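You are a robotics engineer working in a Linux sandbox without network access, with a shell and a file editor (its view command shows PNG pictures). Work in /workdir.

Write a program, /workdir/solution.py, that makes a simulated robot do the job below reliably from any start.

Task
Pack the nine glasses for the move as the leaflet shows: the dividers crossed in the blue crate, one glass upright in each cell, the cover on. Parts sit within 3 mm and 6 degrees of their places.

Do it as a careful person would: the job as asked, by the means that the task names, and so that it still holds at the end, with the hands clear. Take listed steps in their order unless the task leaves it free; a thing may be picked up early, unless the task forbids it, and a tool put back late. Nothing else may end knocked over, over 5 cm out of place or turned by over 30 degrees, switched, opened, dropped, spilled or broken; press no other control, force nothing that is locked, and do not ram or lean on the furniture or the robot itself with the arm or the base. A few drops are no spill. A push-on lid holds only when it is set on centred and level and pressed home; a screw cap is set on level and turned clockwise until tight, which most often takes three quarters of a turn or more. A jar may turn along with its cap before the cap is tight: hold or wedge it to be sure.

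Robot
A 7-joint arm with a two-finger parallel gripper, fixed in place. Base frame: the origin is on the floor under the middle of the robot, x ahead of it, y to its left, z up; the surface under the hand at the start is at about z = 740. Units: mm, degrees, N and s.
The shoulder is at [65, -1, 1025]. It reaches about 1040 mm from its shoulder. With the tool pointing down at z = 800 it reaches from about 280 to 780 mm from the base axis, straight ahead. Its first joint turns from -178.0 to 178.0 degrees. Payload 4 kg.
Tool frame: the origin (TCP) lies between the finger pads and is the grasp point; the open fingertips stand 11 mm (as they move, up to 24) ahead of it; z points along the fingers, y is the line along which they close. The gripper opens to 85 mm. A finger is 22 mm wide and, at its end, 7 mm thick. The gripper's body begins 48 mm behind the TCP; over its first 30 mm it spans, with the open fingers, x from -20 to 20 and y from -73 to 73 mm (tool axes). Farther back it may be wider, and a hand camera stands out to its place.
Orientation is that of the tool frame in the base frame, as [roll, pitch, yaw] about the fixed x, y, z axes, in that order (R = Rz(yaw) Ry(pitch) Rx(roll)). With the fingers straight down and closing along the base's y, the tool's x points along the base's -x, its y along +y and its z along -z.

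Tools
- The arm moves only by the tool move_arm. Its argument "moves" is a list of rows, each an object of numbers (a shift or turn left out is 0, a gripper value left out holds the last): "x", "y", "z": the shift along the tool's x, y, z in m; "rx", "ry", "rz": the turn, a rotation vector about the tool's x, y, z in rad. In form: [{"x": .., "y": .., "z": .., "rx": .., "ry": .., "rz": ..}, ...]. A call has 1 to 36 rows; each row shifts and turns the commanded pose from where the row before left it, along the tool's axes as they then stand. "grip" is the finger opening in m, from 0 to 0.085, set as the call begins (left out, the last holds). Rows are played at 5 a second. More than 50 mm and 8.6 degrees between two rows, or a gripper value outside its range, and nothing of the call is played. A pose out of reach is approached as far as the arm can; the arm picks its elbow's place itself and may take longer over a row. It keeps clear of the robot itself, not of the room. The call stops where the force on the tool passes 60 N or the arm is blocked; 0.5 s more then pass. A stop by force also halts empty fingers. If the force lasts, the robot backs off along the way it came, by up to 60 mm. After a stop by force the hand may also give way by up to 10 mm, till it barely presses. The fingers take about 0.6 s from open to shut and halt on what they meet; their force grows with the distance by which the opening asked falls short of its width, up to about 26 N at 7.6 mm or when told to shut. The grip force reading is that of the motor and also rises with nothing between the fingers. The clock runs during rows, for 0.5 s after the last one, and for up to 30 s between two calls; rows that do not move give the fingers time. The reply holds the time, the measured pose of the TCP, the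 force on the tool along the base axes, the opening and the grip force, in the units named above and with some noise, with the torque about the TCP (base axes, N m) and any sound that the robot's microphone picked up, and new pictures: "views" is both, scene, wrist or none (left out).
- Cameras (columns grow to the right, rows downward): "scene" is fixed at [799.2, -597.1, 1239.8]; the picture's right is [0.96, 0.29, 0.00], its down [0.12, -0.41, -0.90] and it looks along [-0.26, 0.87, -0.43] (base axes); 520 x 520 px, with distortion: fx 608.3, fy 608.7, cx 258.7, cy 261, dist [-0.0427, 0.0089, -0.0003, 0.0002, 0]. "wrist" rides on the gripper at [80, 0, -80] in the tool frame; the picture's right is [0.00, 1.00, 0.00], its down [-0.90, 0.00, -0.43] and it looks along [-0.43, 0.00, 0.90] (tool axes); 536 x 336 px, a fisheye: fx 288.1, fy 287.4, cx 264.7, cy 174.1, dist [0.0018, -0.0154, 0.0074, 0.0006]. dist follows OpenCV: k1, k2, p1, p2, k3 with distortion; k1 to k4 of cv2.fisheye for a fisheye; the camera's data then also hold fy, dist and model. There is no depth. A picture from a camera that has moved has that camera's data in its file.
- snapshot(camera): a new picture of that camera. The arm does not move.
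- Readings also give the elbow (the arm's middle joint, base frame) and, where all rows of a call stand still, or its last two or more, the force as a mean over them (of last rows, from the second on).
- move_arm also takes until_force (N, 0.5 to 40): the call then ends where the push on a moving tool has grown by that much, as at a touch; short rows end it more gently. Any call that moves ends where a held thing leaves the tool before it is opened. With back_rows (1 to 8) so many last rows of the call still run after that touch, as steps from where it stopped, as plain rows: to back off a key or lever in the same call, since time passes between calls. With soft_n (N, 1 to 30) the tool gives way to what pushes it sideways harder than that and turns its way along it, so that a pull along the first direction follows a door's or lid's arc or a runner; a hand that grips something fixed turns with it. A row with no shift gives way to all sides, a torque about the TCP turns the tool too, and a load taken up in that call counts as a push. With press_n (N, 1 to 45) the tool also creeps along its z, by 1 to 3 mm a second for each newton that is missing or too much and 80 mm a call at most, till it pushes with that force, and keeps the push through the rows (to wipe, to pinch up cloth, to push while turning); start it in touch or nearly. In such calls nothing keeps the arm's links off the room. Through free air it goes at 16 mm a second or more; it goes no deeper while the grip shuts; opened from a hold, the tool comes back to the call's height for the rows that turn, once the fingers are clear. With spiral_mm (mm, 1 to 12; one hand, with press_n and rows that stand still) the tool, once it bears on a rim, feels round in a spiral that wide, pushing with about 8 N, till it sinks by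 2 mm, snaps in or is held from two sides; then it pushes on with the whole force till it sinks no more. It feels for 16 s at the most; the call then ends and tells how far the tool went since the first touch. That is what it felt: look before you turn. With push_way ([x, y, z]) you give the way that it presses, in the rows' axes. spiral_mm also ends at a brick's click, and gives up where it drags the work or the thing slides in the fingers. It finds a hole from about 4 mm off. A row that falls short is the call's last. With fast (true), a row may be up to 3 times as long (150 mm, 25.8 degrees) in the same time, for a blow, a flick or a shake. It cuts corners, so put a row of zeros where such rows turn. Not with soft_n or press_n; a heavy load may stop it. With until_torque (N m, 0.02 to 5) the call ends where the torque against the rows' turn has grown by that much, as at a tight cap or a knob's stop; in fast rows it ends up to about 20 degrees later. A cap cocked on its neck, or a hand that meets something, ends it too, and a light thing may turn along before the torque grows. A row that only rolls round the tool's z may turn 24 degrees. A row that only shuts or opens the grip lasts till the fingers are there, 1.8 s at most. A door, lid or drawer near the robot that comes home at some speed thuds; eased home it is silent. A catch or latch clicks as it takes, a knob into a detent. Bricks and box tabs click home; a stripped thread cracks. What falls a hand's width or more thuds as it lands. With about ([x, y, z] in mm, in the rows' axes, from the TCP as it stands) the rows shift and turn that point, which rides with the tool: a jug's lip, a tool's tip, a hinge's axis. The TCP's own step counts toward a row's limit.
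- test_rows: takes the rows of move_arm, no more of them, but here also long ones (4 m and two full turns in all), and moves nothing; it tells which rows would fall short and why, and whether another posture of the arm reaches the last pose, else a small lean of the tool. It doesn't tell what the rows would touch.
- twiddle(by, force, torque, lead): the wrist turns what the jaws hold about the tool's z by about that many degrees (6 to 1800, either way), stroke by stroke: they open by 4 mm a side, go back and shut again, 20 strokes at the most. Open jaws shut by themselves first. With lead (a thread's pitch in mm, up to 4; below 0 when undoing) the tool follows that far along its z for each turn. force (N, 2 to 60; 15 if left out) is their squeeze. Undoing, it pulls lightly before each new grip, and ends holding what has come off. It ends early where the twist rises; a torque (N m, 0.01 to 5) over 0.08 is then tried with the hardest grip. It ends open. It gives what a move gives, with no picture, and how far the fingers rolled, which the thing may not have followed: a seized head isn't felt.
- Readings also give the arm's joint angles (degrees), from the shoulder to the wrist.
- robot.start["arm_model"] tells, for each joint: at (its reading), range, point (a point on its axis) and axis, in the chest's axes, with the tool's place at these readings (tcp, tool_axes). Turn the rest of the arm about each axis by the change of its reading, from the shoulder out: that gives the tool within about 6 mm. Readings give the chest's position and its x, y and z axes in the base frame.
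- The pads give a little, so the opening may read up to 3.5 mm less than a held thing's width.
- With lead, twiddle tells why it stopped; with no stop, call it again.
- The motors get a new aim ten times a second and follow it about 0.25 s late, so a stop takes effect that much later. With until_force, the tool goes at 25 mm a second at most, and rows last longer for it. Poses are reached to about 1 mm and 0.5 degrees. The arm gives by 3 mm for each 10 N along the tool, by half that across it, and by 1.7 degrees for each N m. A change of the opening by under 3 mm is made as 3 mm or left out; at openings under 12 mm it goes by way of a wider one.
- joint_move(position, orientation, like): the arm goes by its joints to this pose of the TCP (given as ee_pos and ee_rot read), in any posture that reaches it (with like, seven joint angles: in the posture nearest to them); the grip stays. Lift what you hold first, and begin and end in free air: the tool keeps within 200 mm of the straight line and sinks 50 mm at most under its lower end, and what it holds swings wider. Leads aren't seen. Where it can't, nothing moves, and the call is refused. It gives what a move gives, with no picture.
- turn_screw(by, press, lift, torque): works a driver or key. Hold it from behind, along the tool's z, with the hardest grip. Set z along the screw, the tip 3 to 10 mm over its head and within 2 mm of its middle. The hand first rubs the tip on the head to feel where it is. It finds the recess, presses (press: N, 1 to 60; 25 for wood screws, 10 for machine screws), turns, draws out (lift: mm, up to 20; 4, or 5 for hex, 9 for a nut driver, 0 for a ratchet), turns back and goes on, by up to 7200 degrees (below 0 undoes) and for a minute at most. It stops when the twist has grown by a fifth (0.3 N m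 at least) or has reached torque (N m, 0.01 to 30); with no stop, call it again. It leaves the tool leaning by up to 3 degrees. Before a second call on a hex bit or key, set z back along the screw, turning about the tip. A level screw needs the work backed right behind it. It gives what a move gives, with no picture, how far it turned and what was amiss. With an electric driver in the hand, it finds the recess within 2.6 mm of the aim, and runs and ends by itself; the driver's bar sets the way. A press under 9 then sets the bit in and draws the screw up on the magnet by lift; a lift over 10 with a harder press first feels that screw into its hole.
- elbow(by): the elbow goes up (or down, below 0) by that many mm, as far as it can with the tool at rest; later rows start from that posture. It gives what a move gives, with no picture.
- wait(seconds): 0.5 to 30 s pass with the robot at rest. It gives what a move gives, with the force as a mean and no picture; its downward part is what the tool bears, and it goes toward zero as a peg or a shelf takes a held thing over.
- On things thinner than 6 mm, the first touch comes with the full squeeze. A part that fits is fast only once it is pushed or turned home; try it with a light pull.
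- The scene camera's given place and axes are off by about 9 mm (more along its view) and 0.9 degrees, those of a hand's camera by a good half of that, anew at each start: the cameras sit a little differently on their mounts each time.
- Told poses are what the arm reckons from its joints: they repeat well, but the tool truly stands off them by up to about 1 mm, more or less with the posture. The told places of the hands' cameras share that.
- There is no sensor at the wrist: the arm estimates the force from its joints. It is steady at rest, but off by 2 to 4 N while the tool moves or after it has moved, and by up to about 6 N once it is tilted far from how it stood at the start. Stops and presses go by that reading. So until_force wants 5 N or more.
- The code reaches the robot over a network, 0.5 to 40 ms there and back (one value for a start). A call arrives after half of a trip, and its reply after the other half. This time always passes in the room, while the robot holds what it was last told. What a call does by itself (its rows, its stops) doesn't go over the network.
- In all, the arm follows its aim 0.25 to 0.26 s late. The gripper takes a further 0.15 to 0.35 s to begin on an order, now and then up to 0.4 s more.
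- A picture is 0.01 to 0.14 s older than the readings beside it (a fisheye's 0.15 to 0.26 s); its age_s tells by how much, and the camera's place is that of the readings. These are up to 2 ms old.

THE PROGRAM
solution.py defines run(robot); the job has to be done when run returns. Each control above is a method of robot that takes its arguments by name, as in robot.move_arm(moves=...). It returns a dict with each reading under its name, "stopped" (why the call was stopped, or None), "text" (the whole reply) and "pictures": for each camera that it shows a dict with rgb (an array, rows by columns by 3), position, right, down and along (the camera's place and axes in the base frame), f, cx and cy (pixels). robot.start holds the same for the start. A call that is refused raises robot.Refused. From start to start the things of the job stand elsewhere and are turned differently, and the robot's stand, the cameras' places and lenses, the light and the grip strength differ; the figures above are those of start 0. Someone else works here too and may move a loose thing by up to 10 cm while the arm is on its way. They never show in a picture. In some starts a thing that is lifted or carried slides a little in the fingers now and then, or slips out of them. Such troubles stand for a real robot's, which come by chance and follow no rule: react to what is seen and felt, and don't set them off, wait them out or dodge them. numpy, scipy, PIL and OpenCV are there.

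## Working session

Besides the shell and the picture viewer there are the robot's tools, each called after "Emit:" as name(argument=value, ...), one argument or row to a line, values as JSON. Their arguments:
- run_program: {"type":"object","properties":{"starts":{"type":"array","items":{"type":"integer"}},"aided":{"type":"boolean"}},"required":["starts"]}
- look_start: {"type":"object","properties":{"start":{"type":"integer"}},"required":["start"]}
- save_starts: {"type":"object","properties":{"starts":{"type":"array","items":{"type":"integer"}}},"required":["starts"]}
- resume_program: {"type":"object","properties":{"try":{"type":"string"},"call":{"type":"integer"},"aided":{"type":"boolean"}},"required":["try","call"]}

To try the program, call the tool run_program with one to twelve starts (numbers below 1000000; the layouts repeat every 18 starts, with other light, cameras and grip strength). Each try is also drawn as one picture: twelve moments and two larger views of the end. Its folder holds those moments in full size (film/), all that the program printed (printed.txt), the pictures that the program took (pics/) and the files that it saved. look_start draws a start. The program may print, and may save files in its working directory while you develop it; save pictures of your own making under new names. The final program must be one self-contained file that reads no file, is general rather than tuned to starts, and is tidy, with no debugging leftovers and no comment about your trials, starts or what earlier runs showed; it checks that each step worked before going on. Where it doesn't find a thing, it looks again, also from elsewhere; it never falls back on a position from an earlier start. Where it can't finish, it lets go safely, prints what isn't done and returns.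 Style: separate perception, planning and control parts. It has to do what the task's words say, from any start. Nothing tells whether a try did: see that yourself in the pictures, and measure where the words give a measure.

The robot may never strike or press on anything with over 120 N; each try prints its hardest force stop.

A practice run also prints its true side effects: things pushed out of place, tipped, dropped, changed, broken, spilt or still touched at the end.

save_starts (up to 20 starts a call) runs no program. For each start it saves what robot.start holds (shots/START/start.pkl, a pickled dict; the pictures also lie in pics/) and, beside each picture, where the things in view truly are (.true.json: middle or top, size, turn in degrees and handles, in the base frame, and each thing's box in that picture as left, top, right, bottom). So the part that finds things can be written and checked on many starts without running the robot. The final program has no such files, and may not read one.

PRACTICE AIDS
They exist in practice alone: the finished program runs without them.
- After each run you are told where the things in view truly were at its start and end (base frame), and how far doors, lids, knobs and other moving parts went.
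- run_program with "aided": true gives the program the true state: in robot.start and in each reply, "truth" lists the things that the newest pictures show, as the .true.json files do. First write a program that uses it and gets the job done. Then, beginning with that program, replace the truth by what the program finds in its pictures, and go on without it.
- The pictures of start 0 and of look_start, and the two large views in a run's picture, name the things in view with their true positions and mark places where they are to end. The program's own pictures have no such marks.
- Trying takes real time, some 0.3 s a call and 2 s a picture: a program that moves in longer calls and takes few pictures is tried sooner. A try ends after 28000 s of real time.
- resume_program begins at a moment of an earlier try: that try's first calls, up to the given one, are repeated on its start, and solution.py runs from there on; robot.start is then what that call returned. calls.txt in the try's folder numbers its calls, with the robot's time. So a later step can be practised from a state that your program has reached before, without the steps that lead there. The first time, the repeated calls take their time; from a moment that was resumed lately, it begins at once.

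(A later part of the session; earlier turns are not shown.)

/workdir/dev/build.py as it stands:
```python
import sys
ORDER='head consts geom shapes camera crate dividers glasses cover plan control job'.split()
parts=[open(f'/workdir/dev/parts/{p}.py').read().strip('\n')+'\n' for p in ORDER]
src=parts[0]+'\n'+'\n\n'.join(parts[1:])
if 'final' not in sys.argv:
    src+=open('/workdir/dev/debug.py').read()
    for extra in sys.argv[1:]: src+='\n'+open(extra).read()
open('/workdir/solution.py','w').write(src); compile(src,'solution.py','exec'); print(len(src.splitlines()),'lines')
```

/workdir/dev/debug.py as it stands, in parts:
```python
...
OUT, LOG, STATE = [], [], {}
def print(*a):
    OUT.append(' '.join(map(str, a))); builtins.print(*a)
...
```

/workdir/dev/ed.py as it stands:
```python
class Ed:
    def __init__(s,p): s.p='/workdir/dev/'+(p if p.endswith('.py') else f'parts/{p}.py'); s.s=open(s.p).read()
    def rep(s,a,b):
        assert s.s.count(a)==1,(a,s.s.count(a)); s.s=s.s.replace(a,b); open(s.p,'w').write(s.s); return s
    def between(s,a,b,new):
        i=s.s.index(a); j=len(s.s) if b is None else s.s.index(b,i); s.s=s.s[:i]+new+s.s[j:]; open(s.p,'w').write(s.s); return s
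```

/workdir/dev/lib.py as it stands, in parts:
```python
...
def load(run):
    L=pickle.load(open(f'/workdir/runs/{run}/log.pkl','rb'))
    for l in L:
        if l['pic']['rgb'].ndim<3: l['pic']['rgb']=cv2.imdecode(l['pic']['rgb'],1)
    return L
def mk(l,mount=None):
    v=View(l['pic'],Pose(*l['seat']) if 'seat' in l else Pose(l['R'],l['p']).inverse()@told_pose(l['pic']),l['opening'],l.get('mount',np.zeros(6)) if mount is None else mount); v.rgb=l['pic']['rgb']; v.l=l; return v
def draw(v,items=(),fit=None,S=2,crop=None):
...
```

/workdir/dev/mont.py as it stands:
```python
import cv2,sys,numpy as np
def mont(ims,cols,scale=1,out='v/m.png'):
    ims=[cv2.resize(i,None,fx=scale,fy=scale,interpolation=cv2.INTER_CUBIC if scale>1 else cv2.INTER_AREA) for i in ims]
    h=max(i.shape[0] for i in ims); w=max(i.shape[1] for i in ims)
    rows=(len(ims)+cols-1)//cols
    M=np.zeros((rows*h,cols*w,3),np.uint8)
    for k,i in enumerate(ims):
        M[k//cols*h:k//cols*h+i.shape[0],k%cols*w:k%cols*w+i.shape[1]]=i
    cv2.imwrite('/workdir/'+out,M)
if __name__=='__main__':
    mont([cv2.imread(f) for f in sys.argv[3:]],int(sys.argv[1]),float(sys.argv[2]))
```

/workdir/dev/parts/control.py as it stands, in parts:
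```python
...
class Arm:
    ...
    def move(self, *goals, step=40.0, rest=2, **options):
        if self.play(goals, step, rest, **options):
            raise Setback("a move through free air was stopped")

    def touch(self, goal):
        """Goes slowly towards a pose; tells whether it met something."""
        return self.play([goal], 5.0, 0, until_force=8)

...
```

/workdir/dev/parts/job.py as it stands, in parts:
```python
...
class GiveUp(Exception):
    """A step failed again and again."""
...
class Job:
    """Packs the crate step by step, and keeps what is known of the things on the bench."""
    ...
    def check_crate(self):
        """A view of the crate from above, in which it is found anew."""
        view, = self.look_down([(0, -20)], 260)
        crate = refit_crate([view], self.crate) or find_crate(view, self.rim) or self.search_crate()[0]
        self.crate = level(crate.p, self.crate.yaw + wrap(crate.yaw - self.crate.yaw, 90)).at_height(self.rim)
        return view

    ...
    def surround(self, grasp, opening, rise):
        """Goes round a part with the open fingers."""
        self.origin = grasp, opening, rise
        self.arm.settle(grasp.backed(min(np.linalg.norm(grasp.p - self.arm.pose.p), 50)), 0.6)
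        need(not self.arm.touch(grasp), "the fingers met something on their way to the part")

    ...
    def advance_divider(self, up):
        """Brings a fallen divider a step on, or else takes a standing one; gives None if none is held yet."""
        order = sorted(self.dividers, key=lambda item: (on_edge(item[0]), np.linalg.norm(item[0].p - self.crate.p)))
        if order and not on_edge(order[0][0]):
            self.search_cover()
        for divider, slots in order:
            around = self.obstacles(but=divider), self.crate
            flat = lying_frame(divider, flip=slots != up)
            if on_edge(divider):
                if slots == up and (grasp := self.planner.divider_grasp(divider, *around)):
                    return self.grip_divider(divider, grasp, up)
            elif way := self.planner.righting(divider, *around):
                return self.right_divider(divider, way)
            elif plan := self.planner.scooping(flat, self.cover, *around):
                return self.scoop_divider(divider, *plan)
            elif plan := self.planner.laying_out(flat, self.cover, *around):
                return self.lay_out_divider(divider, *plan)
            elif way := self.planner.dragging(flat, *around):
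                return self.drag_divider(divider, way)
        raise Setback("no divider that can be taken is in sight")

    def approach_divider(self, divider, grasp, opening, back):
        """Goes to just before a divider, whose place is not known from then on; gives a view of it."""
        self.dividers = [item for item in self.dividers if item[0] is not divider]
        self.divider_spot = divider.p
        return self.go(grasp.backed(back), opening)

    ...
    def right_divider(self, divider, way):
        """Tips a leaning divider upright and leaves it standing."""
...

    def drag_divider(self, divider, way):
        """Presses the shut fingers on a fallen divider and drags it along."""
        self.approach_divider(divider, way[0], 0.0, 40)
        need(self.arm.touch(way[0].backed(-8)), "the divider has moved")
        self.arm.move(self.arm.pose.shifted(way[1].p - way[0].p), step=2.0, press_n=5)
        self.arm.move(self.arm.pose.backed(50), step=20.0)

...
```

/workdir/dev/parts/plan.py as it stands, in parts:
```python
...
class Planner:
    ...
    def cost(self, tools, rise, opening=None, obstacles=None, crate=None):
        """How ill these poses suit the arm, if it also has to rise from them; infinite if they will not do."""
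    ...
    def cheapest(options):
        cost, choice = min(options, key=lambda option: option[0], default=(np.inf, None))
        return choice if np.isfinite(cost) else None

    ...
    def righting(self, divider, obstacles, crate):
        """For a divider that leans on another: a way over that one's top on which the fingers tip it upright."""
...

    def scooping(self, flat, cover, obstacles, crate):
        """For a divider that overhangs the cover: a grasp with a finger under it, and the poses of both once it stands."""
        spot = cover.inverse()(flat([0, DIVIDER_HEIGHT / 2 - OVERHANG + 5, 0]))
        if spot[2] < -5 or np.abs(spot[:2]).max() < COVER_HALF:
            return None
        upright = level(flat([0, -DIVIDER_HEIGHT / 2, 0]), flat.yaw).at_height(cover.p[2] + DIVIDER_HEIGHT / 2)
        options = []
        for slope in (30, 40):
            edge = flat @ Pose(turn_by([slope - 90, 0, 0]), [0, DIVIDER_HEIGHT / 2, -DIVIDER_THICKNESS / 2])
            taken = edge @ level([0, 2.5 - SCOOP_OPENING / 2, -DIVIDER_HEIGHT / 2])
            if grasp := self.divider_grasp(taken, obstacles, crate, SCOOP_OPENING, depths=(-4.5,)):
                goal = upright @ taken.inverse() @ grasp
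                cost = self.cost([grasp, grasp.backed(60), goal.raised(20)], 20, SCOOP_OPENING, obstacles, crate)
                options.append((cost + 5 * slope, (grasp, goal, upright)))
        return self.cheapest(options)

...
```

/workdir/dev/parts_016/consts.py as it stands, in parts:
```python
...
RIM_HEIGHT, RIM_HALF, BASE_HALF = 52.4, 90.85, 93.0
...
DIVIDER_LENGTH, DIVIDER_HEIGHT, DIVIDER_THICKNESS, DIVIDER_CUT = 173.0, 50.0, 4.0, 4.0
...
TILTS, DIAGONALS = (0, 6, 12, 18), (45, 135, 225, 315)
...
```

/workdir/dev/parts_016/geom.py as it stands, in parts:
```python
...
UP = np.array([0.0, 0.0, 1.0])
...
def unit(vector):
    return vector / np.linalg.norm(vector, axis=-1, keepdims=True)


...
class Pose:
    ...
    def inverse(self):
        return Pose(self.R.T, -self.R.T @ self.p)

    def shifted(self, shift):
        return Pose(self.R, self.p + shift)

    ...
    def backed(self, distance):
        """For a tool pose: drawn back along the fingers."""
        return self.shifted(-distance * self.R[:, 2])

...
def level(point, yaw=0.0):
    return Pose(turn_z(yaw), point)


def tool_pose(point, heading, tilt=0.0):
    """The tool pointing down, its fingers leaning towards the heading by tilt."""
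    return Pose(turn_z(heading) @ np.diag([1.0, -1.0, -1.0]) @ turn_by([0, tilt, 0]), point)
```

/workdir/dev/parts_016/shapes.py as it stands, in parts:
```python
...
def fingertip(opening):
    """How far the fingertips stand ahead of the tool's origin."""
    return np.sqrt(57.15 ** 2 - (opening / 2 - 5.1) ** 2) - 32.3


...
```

```bash
cd /workdir/runs; sed -n '100,128p' 017_start39/calls.txt | cut -c1-250; grep -n "^    #" 017_start39/out.txt | sed -n '22,36p' | cut -c1-200; grep -v "^    #" 016_start39/out.txt | grep -A8 DROP | cut -c1-200
```

```text
100 175.5 s move_arm
101 175.6 s snapshot
102 177.2 s move_arm
103 177.2 s snapshot
104 179.3 s move_arm
105 179.3 s snapshot
106 181.3 s move_arm
107 181.3 s snapshot
108 183.3 s move_arm
109 183.4 s snapshot
110 192.5 s move_arm
111 192.5 s snapshot
112 194.1 s move_arm
113 194.1 s snapshot
114 199.2 s move_arm
115 199.2 s snapshot
116 202.3 s move_arm
117 207.2 s move_arm
118 208.4 s move_arm
119 209.3 s move_arm
120 210.4 s move_arm
121 211.4 s move_arm
122 213.2 s move_arm
123 215.4 s move_arm
124 215.4 s snapshot
125 217.4 s move_arm
126 217.4 s snapshot
127 219.4 s move_arm
128 219.4 s snapshot
31:    #21 call 59 set_divider/fetch_divider/advance_divider/grip_divider/approach_divider/go JOINTS [-9.9, 55.6, -37.8, 57.2, 31.3, 76.6, 23.1] model [ 0.  72.  40.1]
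34:    #22 call 68 set_divider/align 
37:    #23 call 80 set_divider/divider_in/look/go 
38:    #24 call 82 set_divider/divider_in/look/go 
40:    #25 call 84 set_divider/fetch_divider/advance_divider/grip_divider/approach_divider/go JOINTS [-10.5, 57.7, -37.0, 51.8, 31.2, 78.3, 26.9] model [ 0.1 74.  42.4]
45:    #26 call 99 set_divider/check_crate/look_down/look/go JOINTS [-36.2, 23.8, -57.3, 112.9, 14.3, 31.9, 19.9] model [27.4 34.6 58.7]
46:    #27 call 101 set_divider/divider_in/look/go JOINTS [-11.2, 37.3, -40.3, 92.8, 25.1, 50.4, 8.9] model [ 6.9 47.3 35.3]
47:    #28 call 103 set_divider/divider_in/look/go JOINTS [-17.0, 42.9, -41.3, 83.2, 26.0, 55.5, 17.5] model [ 8.3 52.3 43.5]
49:    #29 call 105 set_divider/spy_rec/search_divider/look_down/look/go JOINTS [-44.7, 30.8, -57.0, 104.2, 15.1, 38.5, 31.1] model [29.2 42.  70.4]
50:    #30 call 107 set_divider/spy_rec/search_divider/look_down/look/go JOINTS [-37.8, 43.3, -52.0, 81.6, 20.2, 50.2, 34.7] model [26.  51.8 68.7]
51:    #31 call 109 set_divider/spy_rec/search_divider/look_down/look/go JOINTS [-41.3, 52.0, -51.3, 63.3, 20.2, 62.3, 47.2] model [25.3 63.7 74.3]
54:    #32 call 111 set_divider/fetch_divider/advance_divider/search_cover/look_down/look/go 
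55:    #33 call 113 set_divider/fetch_divider/advance_divider/search_cover/look_down/look/go 
57:    #34 call 115 set_divider/fetch_divider/advance_divider/right_divider/approach_divider/go JOINTS [-10.2, 62.0, -36.9, 42.4, 32.4, 82.7, 31.2] model [ 0.1 78.9 44.3]
59:    #35 call 124 set_divider/fetch_divider/spy_rec/search_divider/look_down/look/go JOINTS [-45.7, 33.7, -58.4, 101.2, 18.7, 40.9, 29.9] model [28.5 43.6 70.9]
DROP 2 1
divider 2: injected drop
      top 0.00 [0. 0. 0.] 0.0
  found [([195.0, 0.0, -15.0], 35, True)] truth [([194.0, 0.0, -15.0], 45.0, 34)]
    call 85 SLOW 6.5 rows 5
    call 89 SLOW 4.3 rows 11
    call 92 t=165.7 set_divider/fetch_divider/advance_divider/right_divider/surround p=[703.0, 29.8, 828.6] F=[1.0, -0.8, 0.0] op=18.0 stop=None 
  found [([181.0, 0.0, -12.0], 0, True)] truth [([180.0, 0.0, -12.0], 45.0, 0)]
    call 105 SLOW 7.0 rows 8
```

```bash
cd /workdir/dev; python - <<'E'
from ed import Ed
p=Ed('plan')
p.rep('''    def scooping(self''','''    def steepening(self, divider, obstacles, crate):
        """For a divider that leans low on another: a way for the shut fingers that pushes its foot nearer to that one."""
        foot, run = divider([0, 0, -DIVIDER_HEIGHT / 2]), DIVIDER_HEIGHT * divider.R[:, 2] * [1, 1, 0]
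        if not 0.5 < divider.R[2, 2] < 0.9 or foot[2] < crate.p[2] - RIM_HEIGHT + 9:
            return None
        options = []
        for turn, tilt in product((90, 270), TILTS):
            beside = tool_pose(foot - 19 * unit(run) - 4 * UP, divider.yaw + turn, tilt).backed(fingertip(0))
            way = [beside, beside.shifted(run - 5 * unit(run))]
            options.append((self.cost(way, 50, 0, obstacles, crate) + 8 * tilt, way))
        return self.cheapest(options)

    def scooping(self''')
j=Ed('job')
j.rep('''            elif plan := self.planner.scooping(''','''            elif way := self.planner.steepening(divider, *around):
                return self.push_divider(divider, way)
            elif plan := self.planner.scooping(''')
j.rep('''    def drag_divider(self''','''    def push_divider(self, divider, way):
        """Pushes the foot of a leaning divider along with the shut fingers."""
        self.approach_divider(divider, way[0], 0.0, 60)
        self.surround(way[0], 0.0, 0)
        self.arm.touch(way[1])
        self.arm.move(way[0], way[0].backed(60), step=20.0)

    def drag_divider(self''')
E
cat > inj5.py <<'E'
# resume hook: some dividers are already in the crate
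def div_truth(job): return [(job.crate.inverse()(t['centre']).round().tolist(), t['yaw'], t['tilt']) for t in STATE['truth'] if 'divider' in t['name']]
_fd = find_dividers
def find_dividers(views, crate):
    f = _fd(views, crate); return f + f[-1:] * 4
_loc = Job.locate_crate
def loc(self):
    _loc(self); self.dividers = [d for k, d in enumerate(self.dividers) if all(d[0] is not e[0] for e in self.dividers[:k])]
    for k in range(1, 5):
        self.steps[k] = (self.steps[k][0], partial(lambda s: (setattr(self, 'attempt', max(self.attempt, 1)), s()), self.steps[k][1]))
Job.locate_crate = loc
_rec = Job.search_divider
def spy_rec(self):
    _rec(self); ci = self.crate.inverse()
    print('  found', [(ci(d.p).round().tolist(), round(np.degrees(np.arcsin(abs(d.R[2, 1])))), s) for d, s in self.dividers][-1:], 'truth', [t for t in div_truth(self) if t[0][2] not in range(-28, -20)])
    STATE['ns'] = STATE.get('ns', 0) + 1
    if STATE['ns'] > 10: raise GiveUp()
Job.search_divider = spy_rec
def stop_pack(self, cell):
    self.check_crate(); print('dividers', div_truth(self)); self.steps = self.steps[:1]; raise GiveUp()
Job.pack_glass = stop_pack
E
python build.py inj5.py
```

```text
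1700 lines
```

Emit:
resume_program(
  try="017_start39",
  call=124,
  aided=true,
)

```text
start 39: the program ran to its end; ended at 996 s after 320 calls; force stops 0; side effects: none; picture: runs/018_start39/film.png
truly, at the start (base frame, mm): card divider middle [646.0, 69.0, 777.0], turned 45.0 degrees; card divider middle [667.0, 47.0, 777.0], turned 45.0 degrees; card divider middle [689.0, 25.0, 777.0], turned 45.0 degrees; card divider middle [711.0, 3.0, 777.0], turned 45.0 degrees; juice glass middle [238.0, 323.0, 791.0], turned -152.0 degrees; juice glass middle [282.0, 407.0, 791.0], turned -135.0 degrees; juice glass middle [345.0, 444.0, 791.0], turned -45.0 degrees; juice glass middle [286.0, 266.0, 791.0], turned -45.0 degrees; juice glass middle [345.0, 325.0, 791.0], turned -45.0 degrees; juice glass middle [404.0, 385.0, 791.0], turned -45.0 degrees; juice glass middle [489.0, 18.0, 791.0], turned 60.0 degrees; juice glass middle [396.0, 250.0, 791.0], turned 143.0 degrees; juice glass middle [464.0, 325.0, 791.0], turned -45.0 degrees; crate cover middle [811.0, -135.0, 794.0], turned -176.0 degrees; glass crate middle [544.0, 170.0, 779.0], turned -45.0 degrees; black work board middle [569.0, 145.0, 754.0], turned -45.0 degrees
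truly, at the end (base frame, mm): card divider middle [565.0, 191.0, 782.0], turned -45.0 degrees; card divider middle [524.0, 148.0, 782.0], turned -45.0 degrees; card divider middle [700.0, 14.0, 786.0], turned 45.0 degrees; card divider middle [712.0, 2.0, 777.0], turned 45.0 degrees; juice glass middle [238.0, 323.0, 791.0], turned -152.0 degrees; juice glass middle [282.0, 407.0, 791.0], turned -135.0 degrees; juice glass middle [345.0, 444.0, 791.0], turned -45.0 degrees; juice glass middle [286.0, 266.0, 791.0], turned -45.0 degrees; juice glass middle [345.0, 325.0, 791.0], turned -45.0 degrees; juice glass middle [404.0, 385.0, 791.0], turned -45.0 degrees; juice glass middle [489.0, 18.0, 791.0], turned 60.0 degrees; juice glass middle [396.0, 250.0, 791.0], turned 143.0 degrees; juice glass middle [464.0, 325.0, 791.0], turned -45.0 degrees; crate cover middle [811.0, -135.0, 794.0], turned -176.0 degrees; glass crate middle [545.0, 170.0, 779.0], turned -45.0 degrees; black work board middle [569.0, 145.0, 754.0], turned -45.0 degrees
finding the crate: the dividers are not in sight
finding the crate: the dividers are not in sight
finding the crate: the dividers are not in sight
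finding the crate: the dividers are not in sight
finding the crate: the dividers are not in sight
finding the crate: the dividers are not in sight
finding the crate: the dividers are not in sight
finding the crate: the dividers are not in sight
finding the crate: the dividers are not in sight
finding the crate: the dividers are not in sight
Not done: finding the crate, divider 1, divider 2, divider 3, divider 4, glass 1, glass 2, glass 3, glass 4, glass 5, glass 6, glass 7, glass 8, glass 9, checking the cells, the cover
time 995.5 j7 170.8 pics 160
```

```bash
cd /workdir/dev; python - <<'E'
from ed import Ed
Ed('inj5.py').between('_fd = find','    for k in range(1, 5)','''_fd = find_dividers
def find_dividers(views, crate):
    return [crate @ level([u, 0, -27.4], 90) for u in (236,) * 4]
_loc = Job.locate_crate
def loc(self):
    _loc(self); self.dividers = [(self.dividers[0][0], False)]
''')
E
python build.py inj5.py
```

```text
1700 lines
```

Emit:
resume_program(
  try="017_start39",
  call=124,
  aided=true,
)

```text
start 39: the program ran to its end; ended at 475 s after 158 calls; force stops 0; side effects: none; picture: runs/019_start39/film.png
truly, at the start (base frame, mm): card divider middle [646.0, 69.0, 777.0], turned 45.0 degrees; card divider middle [667.0, 47.0, 777.0], turned 45.0 degrees; card divider middle [689.0, 25.0, 777.0], turned 45.0 degrees; card divider middle [711.0, 3.0, 777.0], turned 45.0 degrees; juice glass middle [238.0, 323.0, 791.0], turned -152.0 degrees; juice glass middle [282.0, 407.0, 791.0], turned -135.0 degrees; juice glass middle [345.0, 444.0, 791.0], turned -45.0 degrees; juice glass middle [286.0, 266.0, 791.0], turned -45.0 degrees; juice glass middle [345.0, 325.0, 791.0], turned -45.0 degrees; juice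 glass middle [404.0, 385.0, 791.0], turned -45.0 degrees; juice glass middle [489.0, 18.0, 791.0], turned 60.0 degrees; juice glass middle [396.0, 250.0, 791.0], turned 143.0 degrees; juice glass middle [464.0, 325.0, 791.0], turned -45.0 degrees; crate cover middle [811.0, -135.0, 794.0], turned -176.0 degrees; glass crate middle [544.0, 170.0, 779.0], turned -45.0 degrees; black work board middle [569.0, 145.0, 754.0], turned -45.0 degrees
truly, at the end (base frame, mm): card divider middle [566.0, 190.0, 782.0], turned -45.0 degrees; card divider middle [524.0, 148.0, 782.0], turned -45.0 degrees; card divider middle [566.0, 149.0, 782.0], turned 45.0 degrees; card divider middle [523.0, 190.0, 782.0], turned 45.0 degrees; juice glass middle [238.0, 323.0, 791.0], turned -152.0 degrees; juice glass middle [282.0, 407.0, 791.0], turned -135.0 degrees; juice glass middle [345.0, 444.0, 791.0], turned -45.0 degrees; juice glass middle [286.0, 266.0, 791.0], turned -45.0 degrees; juice glass middle [345.0, 325.0, 791.0], turned -45.0 degrees; juice glass middle [404.0, 385.0, 791.0], turned -45.0 degrees; juice glass middle [489.0, 18.0, 791.0], turned 60.0 degrees; juice glass middle [396.0, 250.0, 791.0], turned 143.0 degrees; juice glass middle [464.0, 325.0, 791.0], turned -45.0 degrees; crate cover middle [811.0, -135.0, 794.0], turned -176.0 degrees; glass crate middle [545.0, 170.0, 779.0], turned -45.0 degrees; black work board middle [569.0, 145.0, 754.0], turned -45.0 degrees
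  found [([222.0, -1.0, -18.0], 45, False)] truth [([219.0, -1.0, -19.0], 45.0, 139)]
  found [([205.0, -0.0, -27.0], 0, False)] truth []
  found [([236.0, -13.0, -27.0], 0, False)] truth []
dividers [([0.0, 29.0, -23.0], -45.0, 0), ([-0.0, -30.0, -23.0], -45.0, 0), ([29.0, 0.0, -23.0], 45.0, 180), ([-30.0, -1.0, -23.0], 45.0, 180)]
Not done: glass 1
time 475.0 j7 135.4 pics 59
```

```bash
cd /workdir/dev; python - <<'E'
from ed import Ed
j=Ed('job')
j.rep('''            elif way := self.planner.righting(divider, *around):
                return self.right_divider(divider, way)
            elif way := self.planner.steepening(divider, *around):
                return self.push_divider(divider, way)
''','''            elif way := self.planner.steepening(divider, *around):
                return self.push_divider(divider, way)
            elif way := self.planner.righting(divider, *around):
                return self.right_divider(divider, way)
''')
for f in ('inj3.py','inj4.py'):
    Ed(f).rep("Job.search_divider = spy_rec","""    STATE['ns'] = STATE.get('ns', 0) + 1
    if STATE['ns'] > 12: raise GiveUp()
Job.search_divider = spy_rec""")
E
python build.py inj4.py
```

```text
1705 lines
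```

Emit:
run_program(
  starts=[36,38,40,41,43,44],
  aided=true,
)

```text
start 36: the program ran to its end; ended at 244 s after 157 calls; force stops 0; side effects: none; picture: runs/020_start36/film.png
truly, at the start (base frame, mm): card divider middle [610.0, 175.0, 777.0], turned 45.0 degrees; card divider middle [632.0, 153.0, 777.0], turned 45.0 degrees; card divider middle [654.0, 131.0, 777.0], turned 45.0 degrees; card divider middle [676.0, 109.0, 777.0], turned 45.0 degrees; juice glass middle [135.0, 449.0, 791.0], turned 47.0 degrees; juice glass middle [238.0, 516.0, 791.0], turned -9.0 degrees; juice glass middle [310.0, 550.0, 791.0], turned -45.0 degrees; juice glass middle [224.0, 387.0, 791.0], turned -91.0 degrees; juice glass middle [298.0, 427.0, 791.0], turned 50.0 degrees; juice glass middle [369.0, 491.0, 791.0], turned -45.0 degrees; juice glass middle [288.0, 262.0, 791.0], turned 9.0 degrees; juice glass middle [369.0, 372.0, 791.0], turned -45.0 degrees; juice glass middle [403.0, 185.0, 791.0], turned 45.0 degrees; crate cover middle [793.0, 27.0, 794.0], turned -24.0 degrees
truly, at the end (base frame, mm): card divider middle [530.0, 297.0, 782.0], turned -45.0 degrees; card divider middle [487.0, 255.0, 782.0], turned -45.0 degrees; card divider middle [530.0, 254.0, 782.0], turned 45.0 degrees; card divider middle [487.0, 297.0, 782.0], turned -134.0 degrees; juice glass middle [135.0, 449.0, 791.0], turned 47.0 degrees; juice glass middle [238.0, 516.0, 791.0], turned -9.0 degrees; juice glass middle [310.0, 550.0, 791.0], turned -45.0 degrees; juice glass middle [224.0, 387.0, 791.0], turned -91.0 degrees; juice glass middle [298.0, 427.0, 791.0], turned 50.0 degrees; juice glass middle [369.0, 491.0, 791.0], turned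 -45.0 degrees; juice glass middle [288.0, 262.0, 791.0], turned 9.0 degrees; juice glass middle [369.0, 372.0, 791.0], turned -45.0 degrees; juice glass middle [403.0, 185.0, 791.0], turned 45.0 degrees; crate cover middle [793.0, 27.0, 794.0], turned -24.0 degrees; glass crate middle [509.0, 276.0, 779.0], turned -45.0 degrees; black work board middle [534.0, 251.0, 754.0], turned -45.0 degrees
DROP 3 0.35
divider 3: injected drop
  found [([141.0, 2.0, -18.0], 4, False)] truth [([143.0, 2.0, -18.0], 46.0, 173)]
dividers [([1.0, 30.0, -22.0], -45.0, 0), ([-0.0, -30.0, -22.0], -45.0, 0), ([31.0, -1.0, -22.0], 45.0, 180), ([-30.0, -1.0, -22.0], -134.0, 180)]
Not done: glass 1
time 243.6 j7 136.2 pics 41

start 38: the program ran to its end; ended at 245 s after 158 calls; force stops 0; side effects: none; picture: runs/020_start38/film.png
truly, at the start (base frame, mm): card divider middle [610.0, 104.0, 777.0], turned 45.0 degrees; card divider middle [632.0, 82.0, 777.0], turned 45.0 degrees; card divider middle [654.0, 60.0, 777.0], turned 45.0 degrees; card divider middle [676.0, 38.0, 777.0], turned 45.0 degrees; juice glass middle [191.0, 361.0, 791.0], turned -45.0 degrees; juice glass middle [243.0, 404.0, 791.0], turned -32.0 degrees; juice glass middle [254.0, 613.0, 764.0], turned -137.0 degrees; juice glass middle [248.0, 288.0, 791.0], turned 132.0 degrees; juice glass middle [310.0, 361.0, 791.0], turned -45.0 degrees; juice glass middle [369.0, 420.0, 791.0], turned -45.0 degrees; juice glass middle [217.0, 574.0, 764.0], turned 37.0 degrees; juice glass middle [122.0, 491.0, 764.0], turned 40.0 degrees; juice glass middle [429.0, 361.0, 791.0], turned -45.0 degrees; crate cover middle [718.0, -117.0, 794.0], turned -147.0 degrees; glass crate middle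 [509.0, 205.0, 779.0], turned -45.0 degrees; black work board middle [534.0, 180.0, 754.0], turned -45.0 degrees
truly, at the end (base frame, mm): card divider middle [530.0, 226.0, 782.0], turned -45.0 degrees; card divider middle [488.0, 183.0, 782.0], turned -45.0 degrees; card divider middle [530.0, 184.0, 782.0], turned 45.0 degrees; card divider middle [488.0, 225.0, 782.0], turned 45.0 degrees; juice glass middle [191.0, 361.0, 791.0], turned -45.0 degrees; juice glass middle [243.0, 404.0, 791.0], turned -32.0 degrees; juice glass middle [254.0, 613.0, 764.0], turned -137.0 degrees; juice glass middle [248.0, 288.0, 791.0], turned 132.0 degrees; juice glass middle [310.0, 361.0, 791.0], turned -45.0 degrees; juice glass middle [369.0, 420.0, 791.0], turned -45.0 degrees; juice glass middle [217.0, 574.0, 764.0], turned 37.0 degrees; juice glass middle [122.0, 491.0, 764.0], turned 40.0 degrees; juice glass middle [429.0, 361.0, 791.0], turned -45.0 degrees; crate cover middle [718.0, -117.0, 794.0], turned -147.0 degrees; glass crate middle [509.0, 205.0, 779.0], turned -45.0 degrees; black work board middle [534.0, 180.0, 754.0], turned -45.0 degrees
DROP 3 0.46
divider 3: injected drop
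  found [([124.0, -1.0, -28.0], 0, False)] truth []
dividers [([-0.0, 28.0, -21.0], -45.0, 0), ([1.0, -32.0, -21.0], -45.0, 0), ([30.0, -2.0, -21.0], 45.0, 180), ([-29.0, -2.0, -21.0], 45.0, 180)]
Not done: glass 1
time 244.9 j7 135.0 pics 41

start 40: the program ran to its end; ended at 362 s after 218 calls; force stops 0; side effects: none; picture: runs/020_start40/film.png
truly, at the start (base frame, mm): card divider middle [539.0, 175.0, 777.0], turned 45.0 degrees; card divider middle [561.0, 153.0, 777.0], turned 45.0 degrees; card divider middle [583.0, 131.0, 777.0], turned 45.0 degrees; card divider middle [605.0, 109.0, 777.0], turned 45.0 degrees; juice glass middle [95.0, 480.0, 791.0], turned -55.0 degrees; juice glass middle [216.0, 513.0, 791.0], turned -31.0 degrees; juice glass middle [181.0, 678.0, 764.0], turned 41.0 degrees; juice glass middle [180.0, 372.0, 791.0], turned -45.0 degrees; juice glass middle [239.0, 431.0, 791.0], turned -45.0 degrees; juice glass middle [298.0, 491.0, 791.0], turned -45.0 degrees; juice glass middle [230.0, 287.0, 791.0], turned -102.0 degrees; juice glass middle [274.0, 220.0, 791.0], turned -133.0 degrees; juice glass middle [358.0, 431.0, 791.0], turned -45.0 degrees; crate cover middle [745.0, 20.0, 794.0], turned 54.0 degrees; black work board middle [463.0, 251.0, 754.0], turned -45.0 degrees; glass crate middle [438.0, 276.0, 779.0], turned -45.0 degrees
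truly, at the end (base frame, mm): card divider middle [460.0, 297.0, 782.0], turned -45.0 degrees; card divider middle [417.0, 255.0, 782.0], turned 135.0 degrees; card divider middle [460.0, 254.0, 782.0], turned 45.0 degrees; card divider middle [417.0, 297.0, 782.0], turned 45.0 degrees; juice glass middle [95.0, 480.0, 791.0], turned -55.0 degrees; juice glass middle [216.0, 513.0, 791.0], turned -31.0 degrees; juice glass middle [181.0, 678.0, 764.0], turned 41.0 degrees; juice glass middle [180.0, 372.0, 791.0], turned -45.0 degrees; juice glass middle [239.0, 431.0, 791.0], turned -45.0 degrees; juice glass middle [298.0, 491.0, 791.0], turned -45.0 degrees; juice glass middle [230.0, 287.0, 791.0], turned -102.0 degrees; juice glass middle [274.0, 220.0, 791.0], turned -133.0 degrees; juice glass middle [358.0, 431.0, 791.0], turned -45.0 degrees; crate cover middle [745.0, 20.0, 794.0], turned 54.0 degrees; glass crate middle [438.0, 276.0, 779.0], turned -45.0 degrees; black work board middle [463.0, 251.0, 754.0], turned -45.0 degrees
DROP 2 0.74
divider 2: injected drop
  found [([27.0, -7.0, -11.0], 69, False)] truth [([15.0, -14.0, -13.0], -15.0, 80)]
  found [([20.0, -20.0, -18.0], 71, False)] truth [([19.0, -22.0, -16.0], -19.0, 89)]
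  found [([415.0, -55.0, 6.0], 88, True)] truth [([413.0, -55.0, 8.0], 144.0, 90)]
dividers [([-1.0, 29.0, -22.0], -45.0, 0), ([-2.0, -31.0, -22.0], 135.0, 0), ([29.0, -2.0, -22.0], 45.0, 180), ([-31.0, -2.0, -22.0], 45.0, 180)]
Not done: glass 1
time 361.7 j7 148.2 pics 56

start 41: the program ran to its end; ended at 518 s after 304 calls; force stops 0; side effects: none; picture: runs/020_start41/film.png
truly, at the start (base frame, mm): card divider middle [504.0, 210.0, 777.0], turned 45.0 degrees; card divider middle [526.0, 188.0, 777.0], turned 45.0 degrees; card divider middle [548.0, 166.0, 777.0], turned 45.0 degrees; card divider middle [570.0, 144.0, 777.0], turned 45.0 degrees; juice glass middle [62.0, 464.0, 791.0], turned 146.0 degrees; juice glass middle [122.0, 548.0, 791.0], turned -128.0 degrees; juice glass middle [204.0, 586.0, 791.0], turned -45.0 degrees; juice glass middle [134.0, 382.0, 791.0], turned -55.0 degrees; juice glass middle [195.0, 448.0, 791.0], turned -81.0 degrees; juice glass middle [263.0, 526.0, 791.0], turned -45.0 degrees; juice glass middle [215.0, 262.0, 791.0], turned 92.0 degrees; juice glass middle [281.0, 199.0, 791.0], turned -134.0 degrees; juice glass middle [322.0, 467.0, 791.0], turned -45.0 degrees; crate cover middle [684.0, 36.0, 794.0], turned 73.0 degrees; glass crate middle [403.0, 311.0, 779.0], turned -45.0 degrees; black work board middle [428.0, 286.0, 754.0], turned -45.0 degrees
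truly, at the end (base frame, mm): card divider middle [500.0, 226.0, 769.0], turned 49.0 degrees; card divider middle [526.0, 188.0, 777.0], turned 45.0 degrees; card divider middle [548.0, 166.0, 777.0], turned 45.0 degrees; card divider middle [570.0, 144.0, 777.0], turned 45.0 degrees; juice glass middle [62.0, 464.0, 791.0], turned 146.0 degrees; juice glass middle [122.0, 548.0, 791.0], turned -128.0 degrees; juice glass middle [204.0, 585.0, 791.0], turned -45.0 degrees; juice glass middle [134.0, 382.0, 791.0], turned -55.0 degrees; juice glass middle [195.0, 448.0, 791.0], turned -81.0 degrees; juice glass middle [263.0, 526.0, 791.0], turned -45.0 degrees; juice glass middle [215.0, 262.0, 791.0], turned 92.0 degrees; juice glass middle [281.0, 199.0, 791.0], turned -134.0 degrees; juice glass middle [322.0, 467.0, 791.0], turned -45.0 degrees; crate cover middle [684.0, 36.0, 794.0], turned 73.0 degrees; glass crate middle [403.0, 310.0, 779.0], turned -45.0 degrees; black work board middle [428.0, 286.0, 754.0], turned -45.0 degrees
DROP 1 0.18
divider 1: injected drop
  found [([127.0, 8.0, -34.0], 70, True)] truth [([128.0, 8.0, -34.0], 49.0, 72)]
divider 1: the fingers met something on their way to the part
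  found [([128.0, 8.0, -34.0], 70, True)] truth [([129.0, 9.0, -34.0], 49.0, 72)]
divider 1: the fingers met something on their way to the part
  found [([125.0, 9.0, -35.0], 71, True)] truth [([127.0, 9.0, -34.0], 49.0, 72)]
divider 1: the fingers met something on their way to the part
  found [([127.0, 9.0, -35.0], 70, True)] truth [([128.0, 9.0, -34.0], 49.0, 72)]
divider 1: the fingers met something on their way to the part
  found [([127.0, 9.0, -35.0], 71, True)] truth [([129.0, 9.0, -34.0], 49.0, 72)]
divider 1: the fingers met something on their way to the part
  found [([127.0, 10.0, -35.0], 70, True)] truth [([128.0, 10.0, -34.0], 49.0, 72)]
divider 1: the fingers met something on their way to the part
  found [([127.0, 9.0, -34.0], 70, True)] truth [([128.0, 10.0, -34.0], 49.0, 72)]
divider 1: the fingers met something on their way to the part
  found [([127.0, 10.0, -35.0], 70, True)] truth [([128.0, 10.0, -34.0], 49.0, 72)]
divider 1: the fingers met something on their way to the part
  found [([127.0, 9.0, -35.0], 71, True)] truth [([128.0, 10.0, -34.0], 49.0, 72)]
divider 1: the fingers met something on their way to the part
Not done: divider 1, divider 2, divider 3, divider 4, glass 1, glass 2, glass 3, glass 4, glass 5, glass 6, glass 7, glass 8, glass 9, checking the cells, the cover
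time 518.3 j7 134.6 pics 123

start 43: the program ran to its end; ended at 726 s after 457 calls; force stops 0; side effects: none; picture: runs/020_start43/film.png
truly, at the start (base frame, mm): card divider middle [575.0, 210.0, 777.0], turned 45.0 degrees; card divider middle [597.0, 188.0, 777.0], turned 45.0 degrees; card divider middle [619.0, 166.0, 777.0], turned 45.0 degrees; card divider middle [641.0, 144.0, 777.0], turned 45.0 degrees; juice glass middle [168.0, 452.0, 791.0], turned -126.0 degrees; juice glass middle [122.0, 514.0, 791.0], turned 62.0 degrees; juice glass middle [276.0, 663.0, 791.0], turned -57.0 degrees; juice glass middle [242.0, 386.0, 791.0], turned -35.0 degrees; juice glass middle [274.0, 467.0, 791.0], turned -45.0 degrees; juice glass middle [334.0, 526.0, 791.0], turned -45.0 degrees; juice glass middle [386.0, 188.0, 791.0], turned -60.0 degrees; juice glass middle [108.0, 618.0, 764.0], turned -136.0 degrees; juice glass middle [328.0, 407.0, 791.0], turned -146.0 degrees; crate cover middle [745.0, 7.0, 794.0], turned -49.0 degrees; glass crate middle [474.0, 311.0, 779.0], turned -45.0 degrees; black work board middle [499.0, 286.0, 754.0], turned -45.0 degrees
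truly, at the end (base frame, mm): card divider middle [496.0, 331.0, 782.0], turned -45.0 degrees; card divider middle [463.0, 241.0, 791.0], turned -53.0 degrees; card divider middle [551.0, 235.0, 775.0], turned 45.0 degrees; card divider middle [489.0, 289.0, 809.0], turned 18.0 degrees; juice glass middle [168.0, 452.0, 791.0], turned -126.0 degrees; juice glass middle [122.0, 514.0, 791.0], turned 62.0 degrees; juice glass middle [276.0, 663.0, 791.0], turned -57.0 degrees; juice glass middle [242.0, 386.0, 791.0], turned -35.0 degrees; juice glass middle [274.0, 467.0, 791.0], turned -45.0 degrees; juice glass middle [334.0, 526.0, 791.0], turned -45.0 degrees; juice glass middle [386.0, 188.0, 791.0], turned -60.0 degrees; juice glass middle [328.0, 407.0, 791.0], turned -146.0 degrees; crate cover middle [745.0, 7.0, 794.0], turned -49.0 degrees
DROP 3 0.41
divider 3: injected drop
  found [([113.0, -0.0, -20.0], 46, False)] truth [([113.0, -1.0, -20.0], 45.0, 133)]
  found [([107.0, 0.0, -29.0], 26, False)] truth [([108.0, 0.0, -29.0], 45.0, 154)]
divider 4: no divider that can be taken is in sight
  found [([107.0, 0.0, -29.0], 26, False)] truth [([108.0, -0.0, -29.0], 45.0, 154)]
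divider 4: no divider that can be taken is in sight
  found [([108.0, 0.0, -29.0], 26, False)] truth [([109.0, -0.0, -29.0], 45.0, 154)]
divider 4: no divider that can be taken is in sight
  found [([22.0, -31.0, -24.0], 0, False)] truth [([107.0, -0.0, -29.0], 45.0, 154)]
divider 4: the part does not go all the way down
  found [([106.0, 1.0, -29.0], 26, False)] truth [([-7.0, -31.0, 3.0], -43.0, 19), ([107.0, 0.0, -29.0], 45.0, 155), ([28.0, -1.0, 6.0], 40.0, 165)]
divider 4: no divider that can be taken is in sight
  found [([-5.0, -31.0, 3.0], 7, True)] truth [([-5.0, -31.0, 3.0], -43.0, 19), ([109.0, 0.0, -29.0], 45.0, 155), ([30.0, -1.0, 6.0], 40.0, 165)]
divider 4: no divider that can be taken is in sight
  found [([27.0, -1.0, 5.0], 14, False)] truth [([-7.0, -31.0, 3.0], -43.0, 19), ([107.0, 0.0, -29.0], 45.0, 155), ([28.0, -1.0, 6.0], 40.0, 165)]
  found [([23.0, -1.0, 7.0], 7, False)] truth [([-13.0, -30.0, 6.0], -47.0, 17), ([107.0, 0.0, -29.0], 45.0, 154), ([23.0, -1.0, 8.0], 39.0, 173)]
divider 4: the part does not go all the way down
  found [([-7.0, -30.0, 3.0], 7, True)] truth [([-12.0, -30.0, 4.0], -47.0, 19), ([109.0, 2.0, -29.0], 45.0, 154), ([24.0, -1.0, 5.0], 39.0, 175)]
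divider 4: no divider that can be taken is in sight
  found [([24.0, 0.0, 4.0], 5, False)] truth [([-12.0, -30.0, 4.0], -47.0, 19), ([108.0, 2.0, -29.0], 45.0, 154), ([24.0, -1.0, 5.0], 39.0, 175)]
divider 4: the part does not go all the way down
  found [([41.0, -56.0, -13.0], 70, True)] truth [([41.0, -57.0, -13.0], -53.0, 93), ([107.0, 1.0, -29.0], 45.0, 154), ([25.0, -4.0, 5.0], 18.0, 108)]
divider 4: no divider that can be taken is in sight
Not done: divider 4, glass 1, glass 2, glass 3, glass 4, glass 5, glass 6, glass 7, glass 8, glass 9, checking the cells, the cover
time 725.7 j7 136.7 pics 160

start 44: the program ran to its end; ended at 315 s after 209 calls; force stops 0; side effects: none; picture: runs/020_start44/film.png
truly, at the start (base frame, mm): card divider middle [610.0, 104.0, 777.0], turned 45.0 degrees; card divider middle [632.0, 82.0, 777.0], turned 45.0 degrees; card divider middle [654.0, 60.0, 777.0], turned 45.0 degrees; card divider middle [676.0, 38.0, 777.0], turned 45.0 degrees; juice glass middle [127.0, 371.0, 791.0], turned 126.0 degrees; juice glass middle [250.0, 420.0, 791.0], turned -45.0 degrees; juice glass middle [315.0, 563.0, 791.0], turned 35.0 degrees; juice glass middle [239.0, 283.0, 791.0], turned -117.0 degrees; juice glass middle [317.0, 372.0, 791.0], turned 56.0 degrees; juice glass middle [369.0, 420.0, 791.0], turned -45.0 degrees; juice glass middle [192.0, 564.0, 764.0], turned 45.0 degrees; juice glass middle [391.0, 301.0, 791.0], turned 43.0 degrees; juice glass middle [436.0, 42.0, 791.0], turned 3.0 degrees; crate cover middle [762.0, -145.0, 794.0], turned -9.0 degrees; black work board middle [534.0, 180.0, 754.0], turned -45.0 degrees; glass crate middle [509.0, 205.0, 779.0], turned -45.0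 degrees
truly, at the end (base frame, mm): card divider middle [530.0, 226.0, 782.0], turned -45.0 degrees; card divider middle [488.0, 184.0, 782.0], turned -45.0 degrees; card divider middle [529.0, 183.0, 782.0], turned 45.0 degrees; card divider middle [488.0, 226.0, 782.0], turned 45.0 degrees; juice glass middle [127.0, 371.0, 791.0], turned 126.0 degrees; juice glass middle [250.0, 420.0, 791.0], turned -45.0 degrees; juice glass middle [315.0, 563.0, 791.0], turned 35.0 degrees; juice glass middle [239.0, 283.0, 791.0], turned -117.0 degrees; juice glass middle [317.0, 372.0, 791.0], turned 56.0 degrees; juice glass middle [369.0, 420.0, 791.0], turned -45.0 degrees; juice glass middle [192.0, 564.0, 764.0], turned 45.0 degrees; juice glass middle [391.0, 301.0, 791.0], turned 43.0 degrees; juice glass middle [436.0, 42.0, 791.0], turned 3.0 degrees; crate cover middle [762.0, -148.0, 794.0], turned -8.0 degrees; glass crate middle [509.0, 205.0, 779.0], turned -45.0 degrees; black work board middle [534.0, 180.0, 754.0], turned -45.0 degrees
DROP 3 0.17
divider 3: injected drop
  found [([148.0, -1.0, -34.0], 89, False)] truth [([149.0, -0.0, -34.0], 45.0, 90)]
  found [([342.0, -17.0, 7.0], 88, False)] truth [([343.0, -17.0, 8.0], -9.0, 90)]
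dividers [([-1.0, 30.0, -22.0], -45.0, 0), ([-1.0, -29.0, -22.0], -45.0, 0), ([29.0, -1.0, -22.0], 45.0, 180), ([-31.0, 1.0, -22.0], 45.0, 180)]
Not done: glass 1
time 315.3 j7 133.0 pics 51
```

```bash
cd /workdir/dev; grep -v "^    #" ../runs/020_start41/out.txt | cut -c1-220 | sed -n '4,22p'; grep "approach_divider/go" ../runs/020_start41/out.txt | head -3 | cut -c1-150; python - <<'E'
from lib import *
L=load('020_start41')
ks=[k for k,l in enumerate(L) if 'surround_flat' in l['tag']][:1]+[k for k,l in enumerate(L) if 'search_divider' in l['tag']][:3]
mont([draw(mk(L[k]),S=2) for k in ks],2,0.8)
E
```

```text
    call 34 SLOW 14.0 rows 20
      fit 0.91 [the divider has moved] in crate [142.9   0.1 -27.4] up [0. 0.] - truth [-0.4  0.4 -1. ] tilt 0
    call 37 t=76.3 set_divider/fetch_divider/advance_divider/grip_divider/surround p=[512.1, 219.1, 793.8] F=[0.8, -0.4, 1.2] op=18.0 stop=None 
DROP 1 0.18
divider 1: injected drop
      top 0.00 [0. 0. 0.] 0.0
    call 60 SLOW 7.7 rows 13
    call 66 SLOW 5.9 rows 5
  found [([127.0, 8.0, -34.0], 70, True)] truth [([128.0, 8.0, -34.0], 49.0, 72)]
    call 72 SLOW 5.9 rows 5
    call 76 SLOW 5.9 rows 15
      fit 0.61 [the divider has moved] in crate [127.2   8.2 -35.9] up [-1.1 53.8] - truth [-0.8  0.9 -1.5] tilt 72
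    call 82 t=147.5 set_divider/fetch_divider/advance_divider/lay_out_divider/surround_flat/surround p=[485.6, 239.8, 817.8] F=[-0.5, 1.3, 0.8] op=58.3 stop=stopped in row 6: the force on the tool changed by as much a 
divider 1: the fingers met something on their way to the part
      top 0.00 [0. 0. 0.] 0.0
    call 97 SLOW 7.7 rows 12
    call 103 SLOW 5.8 rows 5
  found [([128.0, 8.0, -34.0], 70, True)] truth [([129.0, 9.0, -34.0], 49.0, 72)]
    call 109 SLOW 6.0 rows 5
    #17 call 35 set_divider/fetch_divider/advance_divider/grip_divider/approach_divider/go 
    #32 call 77 set_divider/fetch_divider/advance_divider/lay_out_divider/surround_flat/approach_divider/go 
    #47 call 114 set_divider/fetch_divider/advance_divider/lay_out_divider/surround_flat/approach_divider/go 
```

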